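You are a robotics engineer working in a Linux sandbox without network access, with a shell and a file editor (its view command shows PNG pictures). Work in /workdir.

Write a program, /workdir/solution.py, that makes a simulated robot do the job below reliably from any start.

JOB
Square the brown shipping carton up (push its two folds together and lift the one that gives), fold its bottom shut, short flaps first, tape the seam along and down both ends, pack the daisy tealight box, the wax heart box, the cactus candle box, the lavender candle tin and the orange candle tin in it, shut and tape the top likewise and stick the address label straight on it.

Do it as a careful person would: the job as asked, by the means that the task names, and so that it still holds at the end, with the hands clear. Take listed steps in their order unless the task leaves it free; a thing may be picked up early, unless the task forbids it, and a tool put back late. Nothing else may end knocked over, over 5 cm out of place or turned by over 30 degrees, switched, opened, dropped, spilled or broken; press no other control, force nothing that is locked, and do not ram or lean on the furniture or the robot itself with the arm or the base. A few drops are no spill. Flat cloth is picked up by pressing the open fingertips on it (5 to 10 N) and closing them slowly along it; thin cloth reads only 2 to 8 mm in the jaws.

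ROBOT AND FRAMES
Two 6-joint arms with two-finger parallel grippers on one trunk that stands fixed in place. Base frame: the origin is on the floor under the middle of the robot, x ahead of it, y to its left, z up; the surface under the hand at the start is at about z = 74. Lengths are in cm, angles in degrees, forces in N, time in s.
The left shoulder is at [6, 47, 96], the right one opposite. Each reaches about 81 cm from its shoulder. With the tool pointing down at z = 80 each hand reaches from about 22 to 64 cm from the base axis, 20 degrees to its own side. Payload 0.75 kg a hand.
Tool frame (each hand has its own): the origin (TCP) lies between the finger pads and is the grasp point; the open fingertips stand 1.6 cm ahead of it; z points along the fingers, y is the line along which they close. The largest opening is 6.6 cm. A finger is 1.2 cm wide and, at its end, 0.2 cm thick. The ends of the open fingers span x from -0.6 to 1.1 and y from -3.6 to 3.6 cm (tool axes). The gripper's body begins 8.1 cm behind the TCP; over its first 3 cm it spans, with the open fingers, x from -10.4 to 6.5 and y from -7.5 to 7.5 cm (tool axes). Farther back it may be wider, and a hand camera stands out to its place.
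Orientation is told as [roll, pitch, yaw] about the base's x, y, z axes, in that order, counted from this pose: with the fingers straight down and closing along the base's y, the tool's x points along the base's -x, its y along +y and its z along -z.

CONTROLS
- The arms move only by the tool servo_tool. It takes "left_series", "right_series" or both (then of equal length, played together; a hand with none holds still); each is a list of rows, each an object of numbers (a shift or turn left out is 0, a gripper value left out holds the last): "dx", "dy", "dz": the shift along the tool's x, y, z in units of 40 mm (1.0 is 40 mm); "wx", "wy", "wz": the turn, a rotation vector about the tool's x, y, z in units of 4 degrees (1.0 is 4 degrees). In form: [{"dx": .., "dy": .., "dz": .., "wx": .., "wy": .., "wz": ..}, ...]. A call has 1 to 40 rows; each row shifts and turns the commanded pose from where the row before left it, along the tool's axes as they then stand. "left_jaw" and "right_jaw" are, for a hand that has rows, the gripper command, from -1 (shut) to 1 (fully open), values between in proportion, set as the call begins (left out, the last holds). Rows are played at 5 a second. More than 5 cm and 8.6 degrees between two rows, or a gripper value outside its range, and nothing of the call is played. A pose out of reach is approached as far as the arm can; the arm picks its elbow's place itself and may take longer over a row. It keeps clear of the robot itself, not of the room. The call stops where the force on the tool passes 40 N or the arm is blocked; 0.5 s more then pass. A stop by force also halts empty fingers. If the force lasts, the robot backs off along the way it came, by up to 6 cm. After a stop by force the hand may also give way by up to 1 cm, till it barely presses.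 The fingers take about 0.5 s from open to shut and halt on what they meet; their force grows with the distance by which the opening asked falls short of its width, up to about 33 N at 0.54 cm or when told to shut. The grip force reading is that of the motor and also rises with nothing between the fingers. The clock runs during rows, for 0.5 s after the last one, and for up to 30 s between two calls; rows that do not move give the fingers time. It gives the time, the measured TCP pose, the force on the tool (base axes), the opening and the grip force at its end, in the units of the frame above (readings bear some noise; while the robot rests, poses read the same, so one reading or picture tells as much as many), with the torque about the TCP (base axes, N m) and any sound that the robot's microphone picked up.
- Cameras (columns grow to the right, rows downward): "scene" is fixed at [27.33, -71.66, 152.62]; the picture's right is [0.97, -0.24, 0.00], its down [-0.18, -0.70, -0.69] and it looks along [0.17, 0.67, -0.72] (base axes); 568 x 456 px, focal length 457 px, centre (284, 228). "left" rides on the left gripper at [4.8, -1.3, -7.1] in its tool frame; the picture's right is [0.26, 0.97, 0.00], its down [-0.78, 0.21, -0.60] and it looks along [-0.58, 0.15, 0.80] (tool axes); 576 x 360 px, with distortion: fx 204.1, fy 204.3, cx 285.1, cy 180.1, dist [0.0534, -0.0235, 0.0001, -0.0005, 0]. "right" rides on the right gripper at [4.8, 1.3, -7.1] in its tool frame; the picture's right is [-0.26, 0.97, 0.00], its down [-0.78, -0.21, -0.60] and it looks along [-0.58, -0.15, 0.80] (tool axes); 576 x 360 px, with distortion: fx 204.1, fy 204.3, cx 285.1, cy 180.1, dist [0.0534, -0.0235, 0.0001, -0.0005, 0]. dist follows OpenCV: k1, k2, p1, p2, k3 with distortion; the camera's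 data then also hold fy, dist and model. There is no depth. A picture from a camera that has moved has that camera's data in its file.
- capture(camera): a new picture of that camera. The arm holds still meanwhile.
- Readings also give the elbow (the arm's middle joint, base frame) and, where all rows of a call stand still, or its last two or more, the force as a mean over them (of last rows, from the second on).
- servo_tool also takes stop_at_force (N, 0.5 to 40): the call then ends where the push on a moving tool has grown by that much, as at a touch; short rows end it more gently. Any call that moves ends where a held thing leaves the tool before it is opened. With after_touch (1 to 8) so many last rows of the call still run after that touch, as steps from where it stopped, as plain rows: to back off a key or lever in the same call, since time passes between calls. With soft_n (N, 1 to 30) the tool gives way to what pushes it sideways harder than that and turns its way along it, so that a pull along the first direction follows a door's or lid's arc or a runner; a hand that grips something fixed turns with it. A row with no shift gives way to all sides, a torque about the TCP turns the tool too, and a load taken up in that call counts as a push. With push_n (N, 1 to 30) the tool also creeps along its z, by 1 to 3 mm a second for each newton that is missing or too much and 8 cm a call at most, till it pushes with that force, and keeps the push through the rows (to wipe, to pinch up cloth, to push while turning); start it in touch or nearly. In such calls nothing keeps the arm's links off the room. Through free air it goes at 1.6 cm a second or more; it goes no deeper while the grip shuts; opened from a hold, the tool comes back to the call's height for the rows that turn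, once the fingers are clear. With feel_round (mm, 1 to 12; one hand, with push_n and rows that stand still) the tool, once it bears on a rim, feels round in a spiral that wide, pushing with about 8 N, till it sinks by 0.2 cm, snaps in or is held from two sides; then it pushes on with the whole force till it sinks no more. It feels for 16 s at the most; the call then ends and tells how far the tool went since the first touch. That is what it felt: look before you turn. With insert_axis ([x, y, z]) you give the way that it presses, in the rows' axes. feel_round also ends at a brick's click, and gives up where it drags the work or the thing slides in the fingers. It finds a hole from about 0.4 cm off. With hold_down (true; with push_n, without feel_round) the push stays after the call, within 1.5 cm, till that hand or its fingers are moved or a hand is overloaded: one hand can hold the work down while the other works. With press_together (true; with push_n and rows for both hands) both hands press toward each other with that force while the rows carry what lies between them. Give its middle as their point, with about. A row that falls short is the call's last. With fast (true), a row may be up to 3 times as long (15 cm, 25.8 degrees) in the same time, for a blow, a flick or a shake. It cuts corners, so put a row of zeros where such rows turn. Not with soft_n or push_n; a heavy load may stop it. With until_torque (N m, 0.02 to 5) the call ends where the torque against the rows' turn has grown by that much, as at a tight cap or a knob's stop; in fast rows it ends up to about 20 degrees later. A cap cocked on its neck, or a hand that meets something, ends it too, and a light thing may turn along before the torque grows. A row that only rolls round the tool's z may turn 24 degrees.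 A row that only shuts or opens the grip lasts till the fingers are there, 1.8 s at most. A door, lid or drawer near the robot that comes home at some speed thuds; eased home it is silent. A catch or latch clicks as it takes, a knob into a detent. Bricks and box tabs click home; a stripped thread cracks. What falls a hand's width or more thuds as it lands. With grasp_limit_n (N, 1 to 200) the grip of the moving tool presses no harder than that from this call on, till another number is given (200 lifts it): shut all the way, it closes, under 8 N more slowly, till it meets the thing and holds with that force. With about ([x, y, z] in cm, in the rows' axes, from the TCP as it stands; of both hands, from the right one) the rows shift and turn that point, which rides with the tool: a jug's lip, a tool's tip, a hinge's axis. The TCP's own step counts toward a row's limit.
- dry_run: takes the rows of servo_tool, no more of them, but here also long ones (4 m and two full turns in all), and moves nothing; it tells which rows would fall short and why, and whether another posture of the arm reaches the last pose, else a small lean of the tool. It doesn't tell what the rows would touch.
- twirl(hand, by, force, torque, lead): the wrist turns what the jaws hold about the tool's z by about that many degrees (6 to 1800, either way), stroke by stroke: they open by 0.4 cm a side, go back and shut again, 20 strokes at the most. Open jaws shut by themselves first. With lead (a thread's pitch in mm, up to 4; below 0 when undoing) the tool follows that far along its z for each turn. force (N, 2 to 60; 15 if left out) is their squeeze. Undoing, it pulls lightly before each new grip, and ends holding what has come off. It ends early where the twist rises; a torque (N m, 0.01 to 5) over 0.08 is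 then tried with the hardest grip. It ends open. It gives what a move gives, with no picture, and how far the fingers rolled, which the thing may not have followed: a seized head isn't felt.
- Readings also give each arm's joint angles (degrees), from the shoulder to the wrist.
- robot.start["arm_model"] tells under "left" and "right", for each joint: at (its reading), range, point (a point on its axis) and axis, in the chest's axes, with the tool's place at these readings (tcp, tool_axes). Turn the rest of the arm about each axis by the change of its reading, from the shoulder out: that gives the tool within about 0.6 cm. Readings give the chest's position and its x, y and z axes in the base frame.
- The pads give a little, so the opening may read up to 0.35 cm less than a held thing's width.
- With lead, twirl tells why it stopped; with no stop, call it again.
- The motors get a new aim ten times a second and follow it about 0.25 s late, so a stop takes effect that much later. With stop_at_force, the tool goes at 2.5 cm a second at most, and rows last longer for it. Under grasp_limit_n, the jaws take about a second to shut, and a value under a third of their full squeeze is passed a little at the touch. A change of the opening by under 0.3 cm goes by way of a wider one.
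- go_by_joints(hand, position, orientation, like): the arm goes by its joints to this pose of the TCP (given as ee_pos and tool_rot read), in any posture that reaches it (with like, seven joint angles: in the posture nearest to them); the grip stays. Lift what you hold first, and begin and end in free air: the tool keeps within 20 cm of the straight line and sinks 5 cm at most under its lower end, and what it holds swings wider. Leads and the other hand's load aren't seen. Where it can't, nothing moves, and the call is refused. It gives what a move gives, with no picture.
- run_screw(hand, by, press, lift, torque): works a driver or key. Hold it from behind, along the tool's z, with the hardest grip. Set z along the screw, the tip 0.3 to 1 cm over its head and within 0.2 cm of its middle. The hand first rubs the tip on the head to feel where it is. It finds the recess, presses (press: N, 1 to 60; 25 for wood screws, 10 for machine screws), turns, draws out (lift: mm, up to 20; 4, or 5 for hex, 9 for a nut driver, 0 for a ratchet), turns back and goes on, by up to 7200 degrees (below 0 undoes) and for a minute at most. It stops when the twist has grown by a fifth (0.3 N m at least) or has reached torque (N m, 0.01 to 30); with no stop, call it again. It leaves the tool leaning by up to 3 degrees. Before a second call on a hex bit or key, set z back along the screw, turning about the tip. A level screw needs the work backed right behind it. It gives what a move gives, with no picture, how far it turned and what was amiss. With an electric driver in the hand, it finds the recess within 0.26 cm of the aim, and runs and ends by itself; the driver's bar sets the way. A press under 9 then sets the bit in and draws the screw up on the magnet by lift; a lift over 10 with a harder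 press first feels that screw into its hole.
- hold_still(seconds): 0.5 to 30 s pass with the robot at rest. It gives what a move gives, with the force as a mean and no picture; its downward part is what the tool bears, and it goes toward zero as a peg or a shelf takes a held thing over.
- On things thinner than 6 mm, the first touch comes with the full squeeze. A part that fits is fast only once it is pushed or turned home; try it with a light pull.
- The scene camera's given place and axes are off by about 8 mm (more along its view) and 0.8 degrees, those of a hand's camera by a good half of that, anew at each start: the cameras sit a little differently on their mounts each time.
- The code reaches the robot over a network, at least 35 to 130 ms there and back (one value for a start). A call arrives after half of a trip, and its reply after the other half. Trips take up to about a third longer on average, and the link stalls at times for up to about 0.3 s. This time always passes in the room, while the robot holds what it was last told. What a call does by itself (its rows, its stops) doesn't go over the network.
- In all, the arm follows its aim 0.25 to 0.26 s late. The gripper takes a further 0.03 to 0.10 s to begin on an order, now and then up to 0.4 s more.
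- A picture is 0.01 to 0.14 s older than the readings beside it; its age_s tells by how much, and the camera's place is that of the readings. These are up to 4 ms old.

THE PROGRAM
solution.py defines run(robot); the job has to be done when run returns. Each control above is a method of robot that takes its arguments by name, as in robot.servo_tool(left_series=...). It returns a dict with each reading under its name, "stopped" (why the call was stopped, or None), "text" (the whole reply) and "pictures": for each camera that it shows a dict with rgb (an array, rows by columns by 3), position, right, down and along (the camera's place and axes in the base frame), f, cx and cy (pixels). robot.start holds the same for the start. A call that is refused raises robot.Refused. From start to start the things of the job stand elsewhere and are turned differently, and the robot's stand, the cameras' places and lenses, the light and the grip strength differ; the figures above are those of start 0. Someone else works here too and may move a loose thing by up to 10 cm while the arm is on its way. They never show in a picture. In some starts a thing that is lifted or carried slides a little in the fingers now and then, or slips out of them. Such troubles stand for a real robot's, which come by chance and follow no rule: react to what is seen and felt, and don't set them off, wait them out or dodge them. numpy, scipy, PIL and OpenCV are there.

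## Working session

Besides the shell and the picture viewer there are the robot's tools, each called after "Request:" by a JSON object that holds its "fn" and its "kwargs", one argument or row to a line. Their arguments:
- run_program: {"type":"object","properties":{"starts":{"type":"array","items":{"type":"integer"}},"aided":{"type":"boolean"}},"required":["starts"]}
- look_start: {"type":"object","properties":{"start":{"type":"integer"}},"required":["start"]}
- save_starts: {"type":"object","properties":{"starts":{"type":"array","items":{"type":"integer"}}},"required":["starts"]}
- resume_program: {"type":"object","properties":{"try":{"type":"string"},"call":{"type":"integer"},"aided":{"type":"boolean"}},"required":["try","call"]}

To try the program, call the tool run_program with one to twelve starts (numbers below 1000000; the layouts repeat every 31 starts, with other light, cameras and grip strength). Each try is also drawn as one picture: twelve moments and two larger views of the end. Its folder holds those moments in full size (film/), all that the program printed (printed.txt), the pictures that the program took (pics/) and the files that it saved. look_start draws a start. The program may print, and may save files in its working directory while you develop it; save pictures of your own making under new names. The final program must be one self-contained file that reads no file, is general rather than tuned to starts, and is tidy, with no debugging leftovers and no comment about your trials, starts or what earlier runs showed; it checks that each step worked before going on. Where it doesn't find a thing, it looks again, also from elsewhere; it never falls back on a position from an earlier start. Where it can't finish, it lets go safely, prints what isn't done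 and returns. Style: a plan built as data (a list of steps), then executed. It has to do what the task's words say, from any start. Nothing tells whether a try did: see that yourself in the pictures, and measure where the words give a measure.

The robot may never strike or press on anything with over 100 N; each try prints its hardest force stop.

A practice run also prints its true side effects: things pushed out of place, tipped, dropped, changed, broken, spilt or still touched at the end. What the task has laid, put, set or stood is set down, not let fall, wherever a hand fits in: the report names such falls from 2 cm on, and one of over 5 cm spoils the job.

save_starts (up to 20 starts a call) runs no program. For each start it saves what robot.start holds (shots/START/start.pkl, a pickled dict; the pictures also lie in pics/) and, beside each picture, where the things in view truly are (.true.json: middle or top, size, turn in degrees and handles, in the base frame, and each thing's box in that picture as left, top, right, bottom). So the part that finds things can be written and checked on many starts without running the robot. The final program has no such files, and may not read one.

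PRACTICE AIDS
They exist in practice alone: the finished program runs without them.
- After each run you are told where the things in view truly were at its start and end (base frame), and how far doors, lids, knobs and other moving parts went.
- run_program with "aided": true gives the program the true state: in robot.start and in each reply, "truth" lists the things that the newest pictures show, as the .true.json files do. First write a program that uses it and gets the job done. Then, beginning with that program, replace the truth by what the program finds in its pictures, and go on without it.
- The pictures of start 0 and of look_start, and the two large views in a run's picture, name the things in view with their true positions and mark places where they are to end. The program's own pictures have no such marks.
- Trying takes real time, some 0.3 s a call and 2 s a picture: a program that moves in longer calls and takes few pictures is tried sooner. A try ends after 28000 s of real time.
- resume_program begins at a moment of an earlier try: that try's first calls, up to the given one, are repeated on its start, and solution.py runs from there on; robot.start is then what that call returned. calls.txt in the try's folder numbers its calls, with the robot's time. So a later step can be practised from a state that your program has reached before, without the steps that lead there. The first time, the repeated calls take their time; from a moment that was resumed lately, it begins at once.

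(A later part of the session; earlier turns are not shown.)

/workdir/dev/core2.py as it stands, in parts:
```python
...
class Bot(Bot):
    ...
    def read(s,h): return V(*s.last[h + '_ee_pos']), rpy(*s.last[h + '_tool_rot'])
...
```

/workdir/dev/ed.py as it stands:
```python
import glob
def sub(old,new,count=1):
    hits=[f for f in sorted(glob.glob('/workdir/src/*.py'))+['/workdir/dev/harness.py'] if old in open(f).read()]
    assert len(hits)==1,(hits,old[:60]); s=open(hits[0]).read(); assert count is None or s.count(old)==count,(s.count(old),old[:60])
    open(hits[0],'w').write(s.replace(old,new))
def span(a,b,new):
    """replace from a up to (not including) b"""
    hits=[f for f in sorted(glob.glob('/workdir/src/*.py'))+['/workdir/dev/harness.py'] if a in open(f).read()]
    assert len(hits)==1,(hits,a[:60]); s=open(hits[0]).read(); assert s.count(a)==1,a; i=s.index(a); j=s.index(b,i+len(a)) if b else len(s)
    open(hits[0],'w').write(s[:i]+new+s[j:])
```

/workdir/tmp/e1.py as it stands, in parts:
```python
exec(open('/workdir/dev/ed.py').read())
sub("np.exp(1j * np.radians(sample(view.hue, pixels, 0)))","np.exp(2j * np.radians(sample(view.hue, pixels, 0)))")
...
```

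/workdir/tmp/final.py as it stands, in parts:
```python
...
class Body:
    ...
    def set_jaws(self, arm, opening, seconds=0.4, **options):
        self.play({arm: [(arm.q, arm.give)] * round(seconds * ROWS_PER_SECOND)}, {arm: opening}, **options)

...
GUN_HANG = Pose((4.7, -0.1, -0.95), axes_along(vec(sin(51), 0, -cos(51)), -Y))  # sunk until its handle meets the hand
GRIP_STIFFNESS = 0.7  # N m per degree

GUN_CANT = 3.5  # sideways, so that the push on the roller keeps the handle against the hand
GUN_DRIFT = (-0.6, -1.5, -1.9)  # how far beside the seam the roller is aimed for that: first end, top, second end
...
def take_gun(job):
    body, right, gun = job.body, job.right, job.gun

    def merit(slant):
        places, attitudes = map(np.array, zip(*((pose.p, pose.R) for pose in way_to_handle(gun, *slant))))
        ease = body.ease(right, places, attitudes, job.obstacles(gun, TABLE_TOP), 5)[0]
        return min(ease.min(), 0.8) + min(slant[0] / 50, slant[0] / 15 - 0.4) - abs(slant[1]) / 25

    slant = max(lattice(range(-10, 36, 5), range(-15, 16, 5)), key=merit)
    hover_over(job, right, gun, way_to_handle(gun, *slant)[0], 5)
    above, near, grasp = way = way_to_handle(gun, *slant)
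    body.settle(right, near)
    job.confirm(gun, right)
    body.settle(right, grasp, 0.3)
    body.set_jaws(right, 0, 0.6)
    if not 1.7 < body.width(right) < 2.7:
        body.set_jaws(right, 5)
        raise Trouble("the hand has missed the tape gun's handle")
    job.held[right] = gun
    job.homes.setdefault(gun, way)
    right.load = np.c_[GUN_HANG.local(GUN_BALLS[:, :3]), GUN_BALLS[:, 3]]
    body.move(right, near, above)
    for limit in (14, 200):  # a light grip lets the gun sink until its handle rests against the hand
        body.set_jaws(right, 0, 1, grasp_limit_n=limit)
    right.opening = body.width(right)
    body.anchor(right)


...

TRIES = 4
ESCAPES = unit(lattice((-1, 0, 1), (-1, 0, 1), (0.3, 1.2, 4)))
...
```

View /workdir/tmp/a.png

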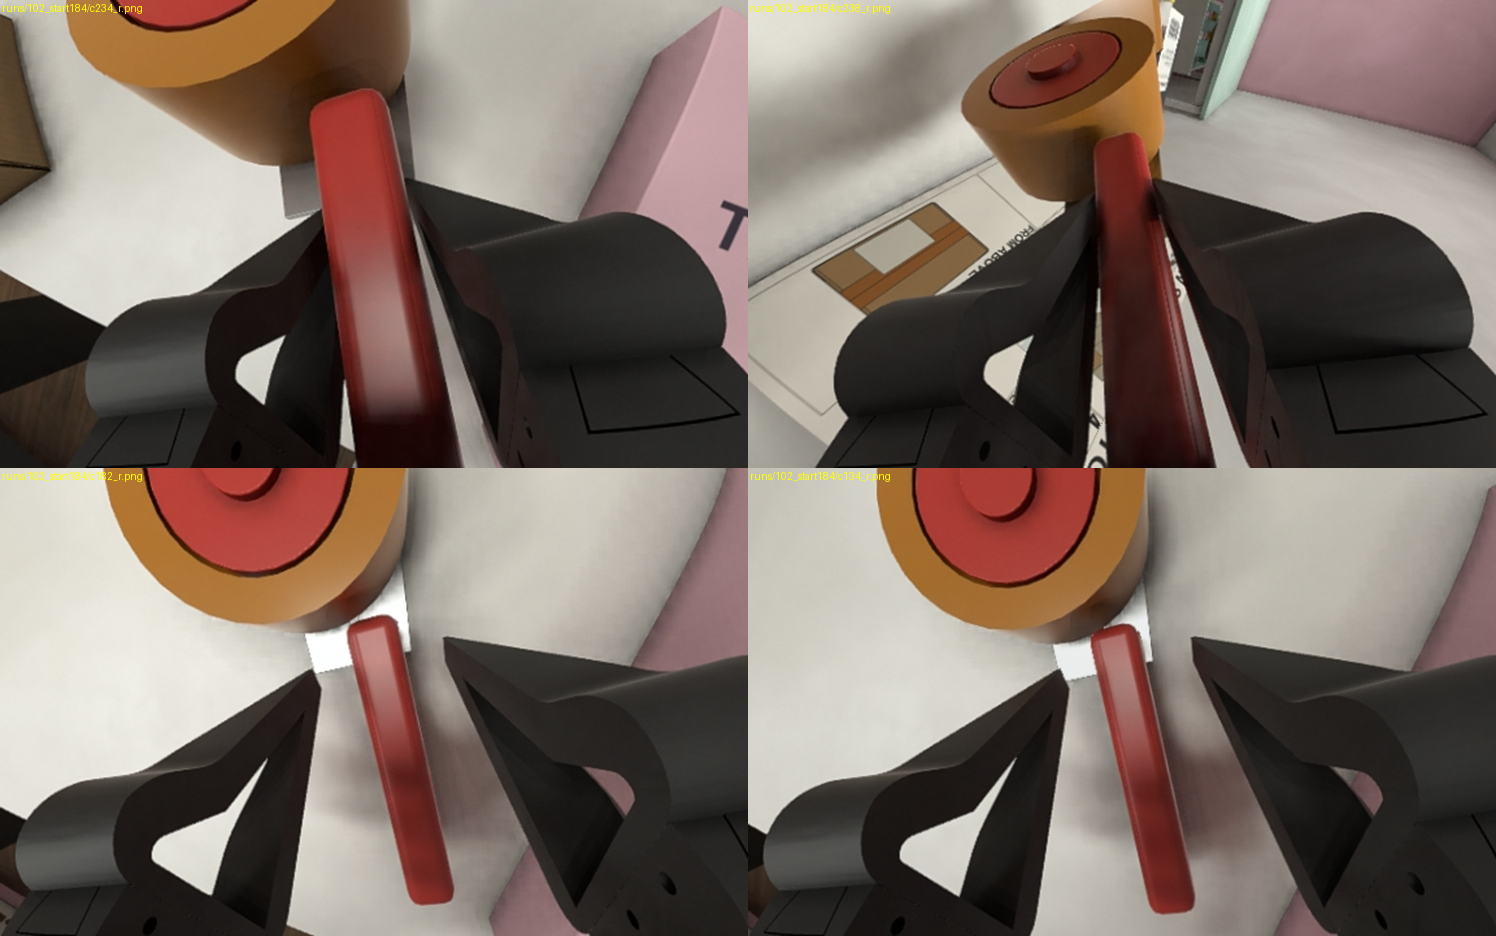

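```bash
cd /workdir && cat src/c_motion.py
```

```text
# ---------------------------------------------------------------------------------------------------------------------
# Moving
# ---------------------------------------------------------------------------------------------------------------------

ROWS_PER_SECOND, ROWS_PER_CALL = 5, 40
AMPLE = 1.5  # a gap beyond which more room is of no further use
TIGHT = -0.5  # the least gap that will do, since the balls that cover a hand stand out beyond it
ATTITUDES = np.array([turn(Z, heading) @ turn(Y, lean) @ turn(Z, roll - heading) @ POINTING_DOWN
                      for lean in range(0, 91, 6)
                      for heading in np.linspace(0, 360, max(1, int(40 * sin(lean))), endpoint=False)
                      for roll in range(0, 360, 15)])


@dataclass
class Press:
    """A waypoint at which the tool is to exert a force and a moment."""
    pose: Pose
    force: np.ndarray = field(default_factory=lambda: np.zeros(3))
    moment: np.ndarray = field(default_factory=lambda: np.zeros(3))


def gap_to(obstacles, centres, radii):
    """The least gap, as far as it matters, between balls and obstacles, for each set of centres."""
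    gap = np.full(centres.shape[:-1], 12.0)
    low, high = centres.reshape(-1, 3).min(0), centres.reshape(-1, 3).max(0)
    for block in obstacles:
        extent = np.abs(block.pose.R) @ block.half + 9
        if (block.pose.p + extent > low).all() and (block.pose.p - extent < high).all():
            gap = np.minimum(gap, block.distance(centres))
    return (gap - radii).min(-1)


def touching(point, normal, axes, opening=0.0):
    """The tool's place, or a stack of places, at which the foremost corner of its fingertips meets a surface."""
    proud = 0.6 * np.abs(axes[..., 0] @ normal) + (opening / 2 + 0.2) * np.abs(axes[..., 1] @ normal)
    return point + proud[..., None] * normal - axes @ vec(0.25, 0, FINGERTIP)


def touch(point, normal, axes, force=0.0):
    """The waypoint at which the fingertips push square on a surface."""
    return Press(Pose(touching(point, normal, axes), axes), -force * normal)


def astride(line, normal, leans=range(-75, 76, 5)):
    """The attitudes that put both fingertips on a line in a surface."""
    return np.array([turn(line, lean) @ axes_along(-normal, side * line) for side in SIDES for lean in leans])


@dataclass
class Stage:
    """A moment of a stroke: the tool poses that would serve, what is in the way, and a cost for each pose."""
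    places: np.ndarray
    attitudes: np.ndarray
    obstacles: list
    cost: np.ndarray = 0.0


def choose_attitudes(arm, stages, opening):
    """One attitude for each stage, with room for the hand, easy postures and little turning; and the least ease."""
    balls = arm.hand_balls(opening)
    balls[:, 3] -= np.clip(1.5 + 0.2 * balls[:, 2], 0, 2) + (balls[:, 2] > 0)
    trail = []
    for stage in stages:
        q, stretch = arm.solve(stage.places, stage.attitudes)
        ease = np.minimum(arm.comfort(q, stretch), AMPLE)
        near = np.flatnonzero(ease > ease.max() - 3)
        q, cost = q[near], np.broadcast_to(stage.cost, len(ease))[near]
        ease = np.minimum(ease[near], gap_to(stage.obstacles, *arm.hull(q, balls)))
        cost = cost + (AMPLE - ease) * (1 + AMPLE - ease) + np.abs(q[:, [3, 5]]).sum(1) / 2000
        kept = np.flatnonzero(cost < cost.min() + 6)
        kept = kept[np.argsort(cost[kept])[:1200]]
        q, ease, cost, attitudes, before = q[kept], ease[kept], cost[kept], stage.attitudes[near[kept]], None
        if trail:
            last_q, _, last_cost, last_attitudes, _ = trail[-1]
            total = (last_cost + 5 * cdist(attitudes.reshape(-1, 9), last_attitudes.reshape(-1, 9), "sqeuclidean")
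                     + np.maximum(cdist(q, last_q, "chebyshev") - 50, 0) / 4)
            before, cost = total.argmin(1), cost + total.min(1)
        trail.append((q, ease, cost, attitudes, before))
    index, chosen, least = np.argmin(trail[-1][2]), [], AMPLE
    for _, ease, _, attitudes, before in reversed(trail):
        chosen.insert(0, attitudes[index])
        least = min(least, ease[index])
        index = None if before is None else before[index]
    return chosen, least


def attitude_at(value, keys, attitudes):
    """The attitude at a value between rising keys."""
    mark = np.interp(value, keys, np.arange(len(keys)))
    return Pose(R=attitudes[int(mark)]).toward(Pose(R=attitudes[int(np.ceil(mark))]), mark % 1).R


class Body:
    """Both arms and the link to the robot."""

    def __init__(self, robot):
        self.robot = robot
        self.reading = robot.start
        self.heard = ""
        self.left, self.right = self.arms = Arm("left"), Arm("right")
        for arm in self.arms:
            arm.q = self.joints(arm)
            droop = arm.q[[1, 2, 4]].sum() - 180
            arm.command = Pose(arm.pose_at(arm.q - droop * vec(0, 0.78, 0.22, 0, 0, 0)).p, POINTING_DOWN)

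    def other(self, arm):
        return self.left if arm is self.right else self.right

    def joints(self, arm):
        return np.delete(self.reading[f"{arm.name}_joint angles"], 2) + arm.zero_error

    def tool(self, arm):
        """Where the tool truly is."""
        return arm.pose_at(self.joints(arm))

    def width(self, arm):
        return self.reading[f"{arm.name}_grip_width"]

    def play(self, tracks, jaws=None, **options):
        """Send each arm along its track, a list of (joint angles, give) with one entry a row."""
        commands = {}
        for arm, track in tracks.items():
            commands[arm] = [arm.command]
            for q, give in track:
                arm.rubbing = np.clip(arm.rubbing + (q - arm.q) / 0.25, -1, 1)
                arm.q, arm.give = q, give
                commands[arm].append(arm.command_for(q + give))
            arm.command = commands[arm][-1]
        steps = {arm: [a.inverse() @ b for a, b in zip(poses, poses[1:])] for arm, poses in commands.items()}
        rows = {arm: [] for arm in tracks}
        for together in zip(*steps.values()):
            parts = 1 + int(max(max(np.linalg.norm(s.p) / 4.9, angle_between(s.R, np.eye(3)) / 8.4) for s in together))
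            for arm, step in zip(steps, together):
                poses = [Pose().toward(step, part / parts) for part in range(parts + 1)]
                for a, b in zip(poses, poses[1:]):
                    row = np.r_[a.local(b.p), to_rotvec(a.R.T @ b.R)] / 4
                    rows[arm].append(dict(zip(("dx", "dy", "dz", "wx", "wy", "wz"), row.tolist())))
        for arm, opening in (jaws or {}).items():
            arm.opening = opening
            options[f"{arm.name}_jaw"] = float(np.clip(2 * opening / WIDE - 1, -1, 1))
        self.heard = ""
        for begin in range(0, max(map(len, rows.values())), ROWS_PER_CALL):
            series = {f"{arm.name}_series": row[begin:begin + ROWS_PER_CALL] for arm, row in rows.items()}
            self.reading = self.robot.servo_tool(**series, **options)
            text = self.reading["text"]
            self.heard += " ".join(line for line in text.split("\n") if line.startswith("heard"))
            if self.reading["stopped"] or "out of reach" in text:
                missed = max(np.linalg.norm(self.lag(arm)) for arm in tracks)
                for arm in tracks:
                    arm.q, arm.give = self.joints(arm), np.zeros(6)
                    arm.rubbing = np.divide(*arm.softness(arm.q)) * bool(self.reading["stopped"])
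                    arm.command = arm.command_for(arm.q)
                if self.reading["stopped"] or missed > 1.5:
                    raise Trouble(f"a move ended early: {self.reading['stopped'] or 'out of reach'}")
                return

    def anchor(self, arm, drift=0.3):
        """Take the arm, which must hang free, to be meant where it is.

        Of the way by which it has missed its aim, a share is put down to drift of the command, the rest to friction.
        """
        q = self.joints(arm)
        arm.rubbing = np.clip(arm.rubbing + (1 - drift) * (arm.q + arm.give - q) / arm.softness(q)[1], -1.4, 1.4)
        arm.q, arm.give = q, np.zeros(6)
        arm.command = arm.command_for(q)

    def stroke(self, paths, speed=5.0, turn_rate=30.0, dwell=0.0, **options):
        """Move tools in step along straight lines through waypoints, each a Pose or a Press, and dwell at the last."""
        tracks = {arm: [(arm.q, arm.give)] for arm in paths}
        for waypoints in zip(*paths.values()):
            goals = [goal if isinstance(goal, Press) else Press(goal) for goal in waypoints]
            starts = [arm.pose_at(tracks[arm][-1][0]) for arm in paths]
            seconds = max(max(np.linalg.norm(goal.pose.p - start.p) / speed,
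                              angle_between(goal.pose.R, start.R) / turn_rate) for goal, start in zip(goals, starts))
            ends = [arm.give_for(arm.joints_for(goal.pose, tracks[arm][-1][0]), goal.force, goal.moment)
                    for arm, goal in zip(paths, goals)]
            seconds = max(seconds, *(np.abs(end - tracks[arm][-1][1]).max() / 3 for arm, end in zip(paths, ends)))
            shares = np.linspace(0, 1, 2 + int(seconds * ROWS_PER_SECOND))[1:]
            for arm, start, goal, end in zip(paths, starts, goals, ends):
                give = tracks[arm][-1][1]
                for share in shares:
                    q = arm.joints_for(start.toward(goal.pose, share), tracks[arm][-1][0])
                    tracks[arm].append((q, give + share * (end - give)))
        rest = round(dwell * ROWS_PER_SECOND)
        self.play({arm: track[1:] + track[-1:] * rest for arm, track in tracks.items()}, **options)

    def move(self, arm, *waypoints, **options):
        self.stroke({arm: waypoints}, **options)

    def together(self, *moments, **options):
        """Move both tools through moments, each a waypoint for either arm."""
        self.stroke({arm: [moment[arm] for moment in moments] for arm in self.arms}, **options)

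    def settle(self, arm, pose, tolerance=0.2, **options):
        """Move to a pose in free air, and make up for what the soft joints leave over."""
        for _ in range(3):
            self.move(arm, pose, **options)
            self.anchor(arm, 0.8)
            if np.linalg.norm(arm.pose.p - pose.p) < tolerance:
                break

    def lag(self, arm):
        """How far the tool is from where it is meant to be."""
        return self.tool(arm).p - arm.pose.p

    def wait(self, seconds):
        self.reading = self.robot.hold_still(seconds=seconds)

    def set_jaws(self, arm, opening, seconds=0.4, **options):
        self.play({arm: [(arm.q, arm.give)] * round(seconds * ROWS_PER_SECOND)}, {arm: opening}, **options)

    def clearance(self, arm, q, obstacles, opening):
        """The least gap around the arm and its load, the other arm included, for a stack of joint angles."""
        other = self.other(arm)
        return gap_to([*obstacles, other.obstacle(other.q, other.opening)],
                      *arm.hull(q, np.r_[arm.hand_balls(opening), arm.load]))

    def ease(self, arm, places, attitudes, obstacles, opening):
        """For a stack of tool poses, the lesser of comfort and clearance, and the joint angles."""
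        q, stretch = arm.solve(places, attitudes)
        ease = arm.comfort(q, stretch)
        usable = ease > TIGHT
        if usable.any():
            ease[usable] = np.minimum(ease[usable], self.clearance(arm, q[usable], obstacles, opening))
        return ease, q

    def route(self, arm, goal, obstacles, opening, room=2.5):
        """Joint angles to pass on the way to goal, found by jiggling two via points until the way is clear."""
        def leeway(q):
            """The clearance, which includes that of the wrist from the waist's axis, where the arm would lock."""
            off_axis = UPPER_ARM * sin(q[:, 1] + ELBOW_KINK) + FOREARM * sin(q[:, 1] + q[:, 2])
            return np.minimum(self.clearance(arm, q, obstacles, opening), off_axis - 7)

        def judge(vias):
            nodes = np.array([arm.q, *vias, goal])
            marks = np.r_[0, np.cumsum(np.linalg.norm(np.diff(nodes, axis=0) * weights, axis=1))]
            along = np.linspace(0, marks[-1], int(marks[-1] / 2) + 3)
            q = np.array([np.interp(along, marks, joint) for joint in nodes.T]).T
            needed = np.minimum(room, np.minimum(at_start + 0.15 * along, at_goal + 0.15 * along[::-1]) - 0.1)
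            lack = np.maximum(needed - leeway(q), 0)
            cost, overdraft = marks[-1] + 40 * lack.max() + 3 * lack.sum(), lack - 0.6 * np.maximum(needed, 0.8)
            return cost, overdraft.max(), lack.max()

        weights, chance = vec(1, 1, 0.8, 0.35, 0.35, 0.25), np.random.default_rng(0)
        at_start, at_goal = leeway(np.array([arm.q, goal]))
        straight = np.array([arm.q + (goal - arm.q) * share for share in (0.25, 0.75)])
        for raised in (0, 15, 30, 45):
            best = straight - raised * vec(0, 1, 0.3, 0, 0, 0)
            verdict = judge(best)
            for attempt in range(400):
                if verdict[2] == 0 and (attempt == 0 or attempt > 100):
                    break
                jiggle = chance.normal(size=(chance.choice([1, 2]), 6)) * chance.choice([2, 5, 12]) / weights ** 0.7
                vias = np.clip(best + jiggle * (chance.random((2, 1)) < 0.75),
                               (-60, -45, 38, -160, 12, -165), (100, 66, 165, 160, 110, 165))
                if (rival := judge(vias)) < verdict:
                    best, verdict = vias, rival
            if verdict[1] <= 0:
                return [*best, goal]
        raise Trouble(f"no clear way for the {arm.name} arm")

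    def travel(self, arm, goal, obstacles, opening=None, speed=18.0):
        """Go through free air to a pose or to joint angles."""
        goal = arm.joints_for(goal) if isinstance(goal, Pose) else goal
        nodes = [arm.q, *self.route(arm, goal, obstacles, arm.opening if opening is None else opening)]
        fine = np.concatenate([np.linspace(a, b, 30) for a, b in zip(nodes, nodes[1:])])
        _, wrist, tool = arm.links(fine)
        seconds = np.max([np.linalg.norm(np.diff(wrist + HAND * tool[..., 2], axis=0), axis=1) / speed,
                          angle_between(tool[1:], tool[:-1]) / 38, np.abs(np.diff(fine, axis=0)).max(1) / 60], 0)
        rows = np.r_[0, np.cumsum(seconds)] * ROWS_PER_SECOND
        pace = np.r_[0.35, 0.7, np.ones(int(rows[-1])), 0.75, 0.5, 0.3, 0.15]
        times = np.cumsum(pace) / pace.sum() * rows[-1]
        track = np.array([np.interp(times, rows, joint) for joint in fine.T]).T
        self.play({arm: [(q, np.zeros(6)) for q in track]}, None if opening is None else {arm: opening})
        self.anchor(arm, 0.2)
```

```bash
cd /workdir && grep -n "set_jaws" src/*.py | cut -c1-170; sed -n '183,187p' runs/102_start184/calls.txt | cut -c1-300
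```

```text
src/c_motion.py:209:    def set_jaws(self, arm, opening, seconds=0.4, **options):
src/f_job.py:77:                    self.body.set_jaws(arm, WIDE)
src/g_carton.py:413:    body.set_jaws(left, WIDE)
src/h_tape.py:74:    body.set_jaws(right, 0, 0.6)
src/h_tape.py:76:        body.set_jaws(right, 5)
src/h_tape.py:85:        body.set_jaws(right, 0, 1, grasp_limit_n=limit)
src/h_tape.py:204:    body.set_jaws(left, SHUT)
src/i_goods.py:30:    job.body.set_jaws(arm, opening, 0.6)
src/i_goods.py:96:    body.set_jaws(arm, 0, 0.6)
src/i_goods.py:98:        body.set_jaws(arm, WIDE)
src/i_goods.py:298:    body.set_jaws(left, 0, 0.8)
183 394.5 s servo_tool
184 395.8 s servo_tool
185 397.0 s servo_tool
186 397.1 s capture
187 398.8 s servo_tool
```

```bash
cd /workdir && python3 - <<'E'
exec(open('/workdir/dev/ed.py').read())
sub("""    body.set_jaws(right, 0, 0.6)
    if not 1.7""","""    body.set_jaws(right, 0, 1, grasp_limit_n=FULL_GRIP)
    if not 1.7""")
sub("for limit in (14, 200):  # a light","for limit in (LIGHT_GRIP, FULL_GRIP):  # a light")
sub("GRIP_STIFFNESS = 0.7  # N m per degree\n","GRIP_STIFFNESS = 0.7  # N m per degree\nLIGHT_GRIP, FULL_GRIP = 14, 200\n")
sub("TRIES = 4","TRIES = 5")
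E
python3 dev/final.py; grep -n "LIGHT_GRIP\|FULL_GRIP\|^TRIES" solution.py; wc -l solution.py
```

```text
unused globals set()
unused attrs set()
unused in search {'score'}
2424 lines -> /workdir/solution.py
1647:LIGHT_GRIP, FULL_GRIP = 14, 200
1708:    body.set_jaws(right, 0, 1, grasp_limit_n=FULL_GRIP)
1717:    for limit in (LIGHT_GRIP, FULL_GRIP):  # a light grip lets the gun sink until its handle rests against the hand
2328:TRIES = 5
2423 solution.py
```

Request:
{"fn": "run_program", "kwargs": {
  "starts": [186,187,188,189,190,191,192,193,194,195,196,215]
}}

```text
start 186: the program ran to its end; ended at 1298 s after 620 calls; force stops 0; side effects: none; picture: runs/103_start186/film.png
truly, at the start (base frame, cm): brown shipping carton middle [44.3, -13.3, 74.2], turned -73.0 degrees; daisy tealight box middle [44.3, 22.4, 75.2], turned -118.0 degrees; brown shipping carton inside top [40.0, -14.6, 82.8], turned -73.0 degrees; wax heart box middle [33.8, 15.2, 75.3], turned 15.0 degrees; cactus candle box middle [48.7, 12.1, 76.0], turned 119.0 degrees; lavender candle tin middle [31.0, 5.6, 75.9], turned 174.0 degrees; orange candle tin middle [59.4, 23.7, 75.9], turned -81.0 degrees; address label middle [58.9, 12.2, 81.5], turned -92.0 degrees; brown shipping carton left bottom flap middle [34.6, -12.6, 74.9], turned to 0.0 degrees (shut 90.0, open 0.0); brown shipping carton front bottom flap middle [35.3, -16.1, 74.2], turned to 0.0 degrees (shut 90.0, open 0.0); brown shipping carton left wall middle [43.2, -9.9, 74.9], turned to 2.0 degrees (shut 90.0, open 0.0); label feeder middle [61.5, 12.1, 77.7], turned -92.0 degrees; brown shipping carton left top flap middle [51.8, -7.3, 74.9], turned to 0.0 degrees (shut 90.0, open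 0.0); brown shipping carton back bottom flap middle [40.4, -32.3, 75.2], turned to 0.0 degrees (shut 90.0, open 0.0); brown shipping carton front top flap middle [53.2, -10.5, 74.2], turned to 0.0 degrees (shut 90.0, open 0.0); brown shipping carton back wall middle [49.3, -29.5, 75.2], turned to 178.0 degrees (shut 90.0, open 0.0)
truly, at the end (base frame, cm): brown shipping carton middle [47.0, -12.0, 79.2], turned -49.0 degrees; address label middle [36.3, -18.8, 84.5], turned -139.0 degrees; brown shipping carton back top flap middle [37.2, -20.6, 84.3], turned to 90.2 degrees (shut 90.0, open 0.0); brown shipping carton right top flap middle [45.6, -23.7, 83.9], turned to 90.0 degrees (shut 90.0, open 0.0); brown shipping carton back wall middle [33.9, -23.4, 79.2], turned to 90.4 degrees (shut 90.0, open 0.0); brown shipping carton front top flap middle [43.8, -14.8, 84.3], turned to 90.2 degrees (shut 90.0, open 0.0); brown shipping carton left top flap middle [35.4, -11.7, 83.9], turned to 90.0 degrees (shut 90.0, open 0.0); brown shipping carton right wall middle [48.4, -27.0, 79.2], turned to 89.6 degrees (shut 90.0, open 0.0); brown shipping carton left wall middle [32.5, -8.5, 79.2], turned to 89.6 degrees (shut 90.0, open 0.0)
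truly, parts that move: brown shipping carton left bottom flap turns from 90 (shut) to 0 (open) degrees: 0 at the start, 0 to 150.5 on the way, 89.7 at the end; brown shipping carton front bottom flap turns from 90 (shut) to 0 (open) degrees: 0 at the start, 0 to 90.3 on the way, 90 at the end; brown shipping carton left wall turns from 90 (shut) to 0 (open) degrees: 2 at the start, 2 to 135 on the way, 89.6 at the end; brown shipping carton left top flap turns from 90 (shut) to 0 (open) degrees: 0 at the start, 0 to 141.5 on the way, 90 at the end; brown shipping carton back bottom flap turns from 90 (shut) to 0 (open) degrees: 0 at the start, 0 to 90.3 on the way, 90 at the end; brown shipping carton front top flap turns from 90 (shut) to 0 (open) degrees: 0 at the start, -83.8 to 90.3 on the way, 90.2 at the end; brown shipping carton back wall turns from 90 (shut) to 0 (open) degrees: 178 at the start, 45 to 178 on the way, 90.4 at the end; brown shipping carton right bottom flap turns from 90 (shut) to 0 (open) degrees: -0 at the start, -0 to 149.5 on the way, 89.8 at the end
The carton is packed, taped and labelled.

start 187: the program ran to its end; ended at 1392 s after 670 calls; force stops 0; side effects: none; picture: runs/103_start187/film.png
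truly, at the start (base frame, cm): brown shipping carton middle [44.2, -13.5, 74.2], turned -72.0 degrees; daisy tealight box middle [40.7, 21.4, 75.2], turned 111.0 degrees; brown shipping carton inside top [40.0, -14.9, 82.8], turned -72.0 degrees; wax heart box middle [30.5, 24.0, 75.3], turned 120.0 degrees; cactus candle box middle [30.5, 8.8, 76.0], turned -74.0 degrees; lavender candle tin middle [41.4, 10.2, 75.9], turned -99.0 degrees; orange candle tin middle [53.1, 23.6, 75.9], turned 91.0 degrees; address label middle [54.3, 11.8, 81.5], turned -83.0 degrees; label feeder middle [56.9, 12.1, 77.7], turned -83.0 degrees; brown shipping carton left bottom flap middle [34.6, -13.0, 74.9], turned to 0.0 degrees (shut 90.0, open 0.0); brown shipping carton front bottom flap middle [35.3, -16.4, 74.2], turned to 0.0 degrees (shut 90.0, open 0.0); brown shipping carton left wall middle [43.1, -10.2, 74.9], turned to 2.0 degrees (shut 90.0, open 0.0); brown shipping carton left top flap middle [51.7, -7.4, 74.9], turned to 0.0 degrees (shut 90.0, open 0.0); brown shipping carton front top flap middle [53.2, -10.6, 74.2], turned to 0.0 degrees (shut 90.0, open 0.0); brown shipping carton back bottom flap middle [40.6, -32.6, 75.2], turned to 0.0 degrees (shut 90.0, open 0.0); brown shipping carton back wall middle [49.5, -29.7, 75.2], turned to 178.0 degrees (shut 90.0, open 0.0)
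truly, at the end (base frame, cm): brown shipping carton middle [47.4, -11.3, 79.2], turned -49.0 degrees; address label middle [36.8, -18.8, 84.5], turned -139.0 degrees; brown shipping carton back top flap middle [37.6, -19.9, 84.3], turned to 90.3 degrees (shut 90.0, open 0.0); brown shipping carton right top flap middle [46.0, -23.0, 83.9], turned to 90.0 degrees (shut 90.0, open 0.0); brown shipping carton back wall middle [34.3, -22.7, 79.2], turned to 90.3 degrees (shut 90.0, open 0.0); brown shipping carton left top flap middle [35.7, -11.0, 83.9], turned to 90.0 degrees (shut 90.0, open 0.0); brown shipping carton front top flap middle [44.1, -14.1, 84.3], turned to 90.2 degrees (shut 90.0, open 0.0); brown shipping carton right wall middle [48.8, -26.2, 79.2], turned to 89.7 degrees (shut 90.0, open 0.0); brown shipping carton left wall middle [32.8, -7.8, 79.2], turned to 89.7 degrees (shut 90.0, open 0.0)
truly, parts that move: brown shipping carton left bottom flap turns from 90 (shut) to 0 (open) degrees: 0 at the start, 0 to 147 on the way, 89.7 at the end; brown shipping carton front bottom flap turns from 90 (shut) to 0 (open) degrees: 0 at the start, 0 to 90.3 on the way, 90 at the end; brown shipping carton left wall turns from 90 (shut) to 0 (open) degrees: 2 at the start, 2 to 135 on the way, 89.7 at the end; brown shipping carton left top flap turns from 90 (shut) to 0 (open) degrees: 0 at the start, 0 to 141.5 on the way, 90 at the end; brown shipping carton front top flap turns from 90 (shut) to 0 (open) degrees: 0 at the start, -85.9 to 90.3 on the way, 90.2 at the end; brown shipping carton back bottom flap turns from 90 (shut) to 0 (open) degrees: 0 at the start, 0 to 90.3 on the way, 90 at the end; brown shipping carton back wall turns from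 90 (shut) to 0 (open) degrees: 178 at the start, 45 to 178 on the way, 90.3 at the end; brown shipping carton right bottom flap turns from 90 (shut) to 0 (open) degrees: -0 at the start, -0 to 149.3 on the way, 89.7 at the end
Could not pack the cactus candle box: the cactus candle box has been moved.
The carton is packed, taped and labelled.

start 188: the program ran to its end; ended at 1439 s after 656 calls; force stops 0; side effects: none; picture: runs/103_start188/film.png
truly, at the start (base frame, cm): brown shipping carton middle [37.9, -17.0, 74.2], turned -66.0 degrees; daisy tealight box middle [39.5, 12.3, 75.2], turned -99.0 degrees; brown shipping carton inside top [33.9, -18.8, 82.8], turned -66.0 degrees; wax heart box middle [29.9, 15.2, 75.3], turned -34.0 degrees; cactus candle box middle [29.3, 6.4, 76.0], turned -87.0 degrees; lavender candle tin middle [47.9, 6.3, 75.9], turned -117.0 degrees; orange candle tin middle [47.6, 17.8, 75.9], turned -172.0 degrees; address label middle [59.6, 8.3, 81.5], turned -102.0 degrees; brown shipping carton left bottom flap middle [28.3, -17.5, 74.9], turned to 0.0 degrees (shut 90.0, open 0.0); brown shipping carton front bottom flap middle [29.4, -20.9, 74.2], turned to 0.0 degrees (shut 90.0, open 0.0); brown shipping carton left wall middle [36.5, -13.8, 74.9], turned to 2.0 degrees (shut 90.0, open 0.0); brown shipping carton left top flap middle [44.7, -10.1, 74.9], turned to 0.0 degrees (shut 90.0, open 0.0); brown shipping carton front top flap middle [46.5, -13.1, 74.2], turned to 0.0 degrees (shut 90.0, open 0.0); brown shipping carton back bottom flap middle [36.4, -36.3, 75.2], turned to 0.0 degrees (shut 90.0, open 0.0); label feeder middle [62.1, 7.8, 77.7], turned -102.0 degrees; brown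 shipping carton back wall middle [44.9, -32.5, 75.2], turned to 178.0 degrees (shut 90.0, open 0.0)
truly, at the end (base frame, cm): brown shipping carton middle [47.6, -11.4, 79.2], turned -49.0 degrees; address label middle [36.6, -18.5, 84.5], turned -139.0 degrees; brown shipping carton back top flap middle [37.7, -20.0, 84.3], turned to 90.3 degrees (shut 90.0, open 0.0); brown shipping carton right top flap middle [46.1, -23.1, 83.9], turned to 90.0 degrees (shut 90.0, open 0.0); brown shipping carton back wall middle [34.5, -22.8, 79.2], turned to 90.3 degrees (shut 90.0, open 0.0); brown shipping carton right wall middle [49.0, -26.3, 79.2], turned to 89.7 degrees (shut 90.0, open 0.0); brown shipping carton front top flap middle [44.3, -14.2, 84.3], turned to 90.2 degrees (shut 90.0, open 0.0); brown shipping carton left top flap middle [35.9, -11.1, 83.9], turned to 90.0 degrees (shut 90.0, open 0.0); red tape gun middle [46.8, -56.8, 76.9], turned 0.0 degrees; brown shipping carton left wall middle [33.0, -7.9, 79.2], turned to 89.7 degrees (shut 90.0, open 0.0)
truly, parts that move: brown shipping carton left bottom flap turns from 90 (shut) to 0 (open) degrees: 0 at the start, -0.1 to 150.5 on the way, 89.7 at the end; brown shipping carton front bottom flap turns from 90 (shut) to 0 (open) degrees: 0 at the start, 0 to 90.3 on the way, 90 at the end; brown shipping carton left wall turns from 90 (shut) to 0 (open) degrees: 2 at the start, 2 to 135 on the way, 89.7 at the end; brown shipping carton left top flap turns from 90 (shut) to 0 (open) degrees: 0 at the start, 0 to 141.6 on the way, 90 at the end; brown shipping carton front top flap turns from 90 (shut) to 0 (open) degrees: 0 at the start, -85.1 to 90.3 on the way, 90.2 at the end; brown shipping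 carton back bottom flap turns from 90 (shut) to 0 (open) degrees: 0 at the start, 0 to 90.3 on the way, 90 at the end; brown shipping carton back wall turns from 90 (shut) to 0 (open) degrees: 178 at the start, 45 to 178 on the way, 90.3 at the end; brown shipping carton right bottom flap turns from 90 (shut) to 0 (open) degrees: -0 at the start, -0 to 146.6 on the way, 89.7 at the end
The carton is packed, taped and labelled.

start 189: the program ran to its end; ended at 1328 s after 633 calls; force stops 0; side effects: none; picture: runs/103_start189/film.png
truly, at the start (base frame, cm): brown shipping carton middle [49.8, -2.7, 74.2], turned -79.0 degrees; daisy tealight box middle [49.2, 28.1, 75.2], turned -32.0 degrees; brown shipping carton inside top [45.4, -3.5, 82.8], turned -79.0 degrees; wax heart box middle [37.0, 28.2, 75.3], turned 90.0 degrees; cactus candle box middle [40.9, 14.6, 76.0], turned 174.0 degrees; lavender candle tin middle [52.3, 18.1, 75.9], turned -145.0 degrees; orange candle tin middle [63.7, 30.6, 75.9], turned 106.0 degrees; address label middle [64.4, 18.6, 81.5], turned -105.0 degrees; brown shipping carton left bottom flap middle [40.3, -0.9, 74.9], turned to 0.0 degrees (shut 90.0, open 0.0); brown shipping carton front bottom flap middle [40.6, -4.4, 74.2], turned to 0.0 degrees (shut 90.0, open 0.0); brown shipping carton left wall middle [49.2, 0.7, 74.9], turned to 2.0 degrees (shut 90.0, open 0.0); brown shipping carton back bottom flap middle [43.7, -21.1, 75.2], turned to 0.0 degrees (shut 90.0, open 0.0); brown shipping carton right bottom flap middle [44.7, -24.5, 74.5], turned to -0.0 degrees (shut 90.0, open 0.0); brown shipping carton back wall middle [52.9, -19.4, 75.2], turned to 178.0 degrees (shut 90.0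, open 0.0); brown shipping carton left top flap middle [58.0, 2.4, 74.9], turned to 0.0 degrees (shut 90.0, open 0.0); brown shipping carton right wall middle [53.6, -22.9, 74.5], turned to 2.0 degrees (shut 90.0, open 0.0)
truly, at the end (base frame, cm): brown shipping carton middle [46.9, -11.4, 79.2], turned -49.0 degrees; address label middle [35.7, -18.3, 84.5], turned -140.0 degrees; brown shipping carton back top flap middle [37.0, -20.0, 84.3], turned to 90.2 degrees (shut 90.0, open 0.0); brown shipping carton right top flap middle [45.4, -23.1, 83.9], turned to 89.9 degrees (shut 90.0, open 0.0); brown shipping carton back wall middle [33.7, -22.8, 79.2], turned to 90.4 degrees (shut 90.0, open 0.0); brown shipping carton left top flap middle [35.2, -11.1, 83.9], turned to 89.9 degrees (shut 90.0, open 0.0); brown shipping carton front top flap middle [43.6, -14.2, 84.3], turned to 90.2 degrees (shut 90.0, open 0.0); brown shipping carton right wall middle [48.2, -26.3, 79.2], turned to 89.6 degrees (shut 90.0, open 0.0); brown shipping carton left wall middle [32.4, -7.8, 79.2], turned to 89.6 degrees (shut 90.0, open 0.0)
truly, parts that move: brown shipping carton left bottom flap turns from 90 (shut) to 0 (open) degrees: 0 at the start, 0 to 151.1 on the way, 89.8 at the end; brown shipping carton front bottom flap turns from 90 (shut) to 0 (open) degrees: 0 at the start, -1.4 to 90.3 on the way, 90 at the end; brown shipping carton left wall turns from 90 (shut) to 0 (open) degrees: 2 at the start, 2 to 135 on the way, 89.6 at the end; brown shipping carton back bottom flap turns from 90 (shut) to 0 (open) degrees: 0 at the start, -1.5 to 90.4 on the way, 90 at the end; brown shipping carton right bottom flap turns from 90 (shut) to 0 (open) degrees: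 -0 at the start, -0 to 154.4 on the way, 89.8 at the end; brown shipping carton back wall turns from 90 (shut) to 0 (open) degrees: 178 at the start, 45 to 178 on the way, 90.4 at the end; brown shipping carton left top flap turns from 90 (shut) to 0 (open) degrees: 0 at the start, 0 to 141.6 on the way, 89.9 at the end; brown shipping carton right wall turns from 90 (shut) to 0 (open) degrees: 2 at the start, 2 to 92.4 on the way, 89.6 at the end
The carton is packed, taped and labelled.

start 190: the program ran to its end; ended at 1393 s after 652 calls; force stops 0; side effects: none; picture: runs/103_start190/film.png
truly, at the start (base frame, cm): daisy tealight box middle [45.7, 24.0, 75.2], turned -33.0 degrees; brown shipping carton inside top [36.9, -9.0, 82.8], turned -90.0 degrees; wax heart box middle [33.9, 23.8, 75.3], turned -17.0 degrees; cactus candle box middle [36.0, 11.3, 76.0], turned -90.0 degrees; lavender candle tin middle [45.3, 10.8, 75.9], turned 19.0 degrees; orange candle tin middle [62.4, 26.5, 75.9], turned -16.0 degrees; address label middle [57.6, 14.6, 81.5], turned -102.0 degrees; brown shipping carton left bottom flap middle [32.4, -5.5, 74.9], turned to 0.0 degrees (shut 90.0, open 0.0); brown shipping carton front bottom flap middle [32.0, -9.0, 74.2], turned to 0.0 degrees (shut 90.0, open 0.0); brown shipping carton left wall middle [41.4, -5.5, 74.9], turned to 2.0 degrees (shut 90.0, open 0.0); brown shipping carton back bottom flap middle [32.0, -26.0, 75.2], turned to 0.0 degrees (shut 90.0, open 0.0); brown shipping carton left top flap middle [50.4, -5.6, 74.9], turned to 0.0 degrees (shut 90.0, open 0.0); brown shipping carton front top flap middle [50.7, -9.1, 74.2], turned to 0.0 degrees (shut 90.0, open 0.0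); brown shipping carton back wall middle [41.3, -26.0, 75.2], turned to 178.0 degrees (shut 90.0, open 0.0); brown shipping carton right bottom flap middle [32.3, -29.5, 74.5], turned to -0.0 degrees (shut 90.0, open 0.0); brown shipping carton right wall middle [41.3, -29.6, 74.5], turned to 2.0 degrees (shut 90.0, open 0.0)
truly, at the end (base frame, cm): brown shipping carton middle [47.0, -11.8, 79.2], turned -49.0 degrees; address label middle [36.3, -18.6, 84.5], turned -139.0 degrees; brown shipping carton back top flap middle [37.1, -20.3, 84.3], turned to 90.2 degrees (shut 90.0, open 0.0); brown shipping carton right top flap middle [45.5, -23.4, 83.9], turned to 90.0 degrees (shut 90.0, open 0.0); brown shipping carton left top flap middle [35.3, -11.5, 83.9], turned to 90.0 degrees (shut 90.0, open 0.0); brown shipping carton back wall middle [33.8, -23.1, 79.2], turned to 90.2 degrees (shut 90.0, open 0.0); brown shipping carton front top flap middle [43.7, -14.6, 84.3], turned to 90.2 degrees (shut 90.0, open 0.0); brown shipping carton right wall middle [48.3, -26.7, 79.2], turned to 89.8 degrees (shut 90.0, open 0.0); brown shipping carton left wall middle [32.4, -8.2, 79.2], turned to 89.8 degrees (shut 90.0, open 0.0); red tape gun middle [48.4, -46.7, 76.9], turned 19.0 degrees
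truly, parts that move: brown shipping carton left bottom flap turns from 90 (shut) to 0 (open) degrees: 0 at the start, 0 to 152.2 on the way, 89.8 at the end; brown shipping carton front bottom flap turns from 90 (shut) to 0 (open) degrees: 0 at the start, 0 to 90.6 on the way, 90 at the end; brown shipping carton left wall turns from 90 (shut) to 0 (open) degrees: 2 at the start, 2 to 135 on the way, 89.8 at the end; brown shipping carton back bottom flap turns from 90 (shut) to 0 (open) degrees: 0 at the start, 0 to 90.4 on the way, 90 at the end; brown shipping carton left top flap turns from 90 (shut) to 0 (open) degrees: 0 at the start, 0 to 141.3 on the way, 90 at the end; brown shipping carton front top flap turns from 90 (shut) to 0 (open) degrees: 0 at the start, -79.9 to 90.3 on the way, 90.2 at the end; brown shipping carton back wall turns from 90 (shut) to 0 (open) degrees: 178 at the start, 45 to 178 on the way, 90.2 at the end; brown shipping carton right bottom flap turns from 90 (shut) to 0 (open) degrees: -0 at the start, -0 to 154.5 on the way, 89.8 at the end
The carton is packed, taped and labelled.

start 191: the program ran to its end; ended at 1365 s after 643 calls; force stops 0; side effects: none; picture: runs/103_start191/film.png
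truly, at the start (base frame, cm): daisy tealight box middle [51.1, 17.7, 75.2], turned 110.0 degrees; brown shipping carton inside top [44.7, -11.0, 82.8], turned -95.0 degrees; wax heart box middle [39.2, 19.6, 75.3], turned 85.0 degrees; cactus candle box middle [40.7, 11.1, 76.0], turned 176.0 degrees; lavender candle tin middle [32.8, -4.4, 75.9], turned -4.0 degrees; orange candle tin middle [68.5, 21.3, 75.9], turned 46.0 degrees; address label middle [62.6, 7.4, 81.5], turned -72.0 degrees; brown shipping carton left bottom flap middle [40.5, -7.1, 74.9], turned to 0.0 degrees (shut 90.0, open 0.0); brown shipping carton front bottom flap middle [39.8, -10.6, 74.2], turned to 0.0 degrees (shut 90.0, open 0.0); brown shipping carton back bottom flap middle [38.1, -27.5, 75.2], turned to 0.0 degrees (shut 90.0, open 0.0); brown shipping carton left wall middle [49.4, -8.0, 74.9], turned to 2.0 degrees (shut 90.0, open 0.0); brown shipping carton back wall middle [47.5, -28.4, 75.2], turned to 178.0 degrees (shut 90.0, open 0.0); brown shipping carton left top flap middle [58.4, -8.8, 74.9], turned to 0.0 degrees (shut 90.0, open 0.0)
truly, at the end (base frame, cm): brown shipping carton middle [47.0, -11.1, 79.2], turned -50.0 degrees; address label middle [36.0, -18.0, 84.5], turned -140.0 degrees; brown shipping carton right top flap middle [45.5, -22.7, 83.9], turned to 89.9 degrees (shut 90.0, open 0.0); brown shipping carton back top flap middle [37.1, -19.6, 84.3], turned to 90.2 degrees (shut 90.0, open 0.0); red tape gun middle [51.3, -56.4, 76.9], turned 1.0 degrees; brown shipping carton right wall middle [48.3, -26.0, 79.2], turned to 89.7 degrees (shut 90.0, open 0.0); brown shipping carton back wall middle [33.8, -22.4, 79.2], turned to 90.3 degrees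 (shut 90.0, open 0.0); brown shipping carton front top flap middle [43.7, -13.9, 84.3], turned to 90.2 degrees (shut 90.0, open 0.0); brown shipping carton left top flap middle [35.3, -10.7, 83.9], turned to 89.9 degrees (shut 90.0, open 0.0)
truly, parts that move: brown shipping carton left bottom flap turns from 90 (shut) to 0 (open) degrees: 0 at the start, 0 to 148.6 on the way, 89.8 at the end; brown shipping carton front bottom flap turns from 90 (shut) to 0 (open) degrees: 0 at the start, -1.5 to 90.4 on the way, 90 at the end; brown shipping carton back bottom flap turns from 90 (shut) to 0 (open) degrees: 0 at the start, -1.5 to 90.4 on the way, 90 at the end; brown shipping carton left wall turns from 90 (shut) to 0 (open) degrees: 2 at the start, 2 to 135 on the way, 89.7 at the end; brown shipping carton back wall turns from 90 (shut) to 0 (open) degrees: 178 at the start, 45 to 178 on the way, 90.3 at the end; brown shipping carton left top flap turns from 90 (shut) to 0 (open) degrees: 0 at the start, 0 to 141.5 on the way, 89.9 at the end; brown shipping carton back top flap turns from 90 (shut) to 0 (open) degrees: 0 at the start, -89.7 to 90.3 on the way, 90.2 at the end; brown shipping carton front top flap turns from 90 (shut) to 0 (open) degrees: 0 at the start, -83.4 to 90.3 on the way, 90.2 at the end
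The carton is packed, taped and labelled.

start 192: the program ran to its end; ended at 1359 s after 640 calls; force stops 0; side effects: none; picture: runs/103_start192/film.png
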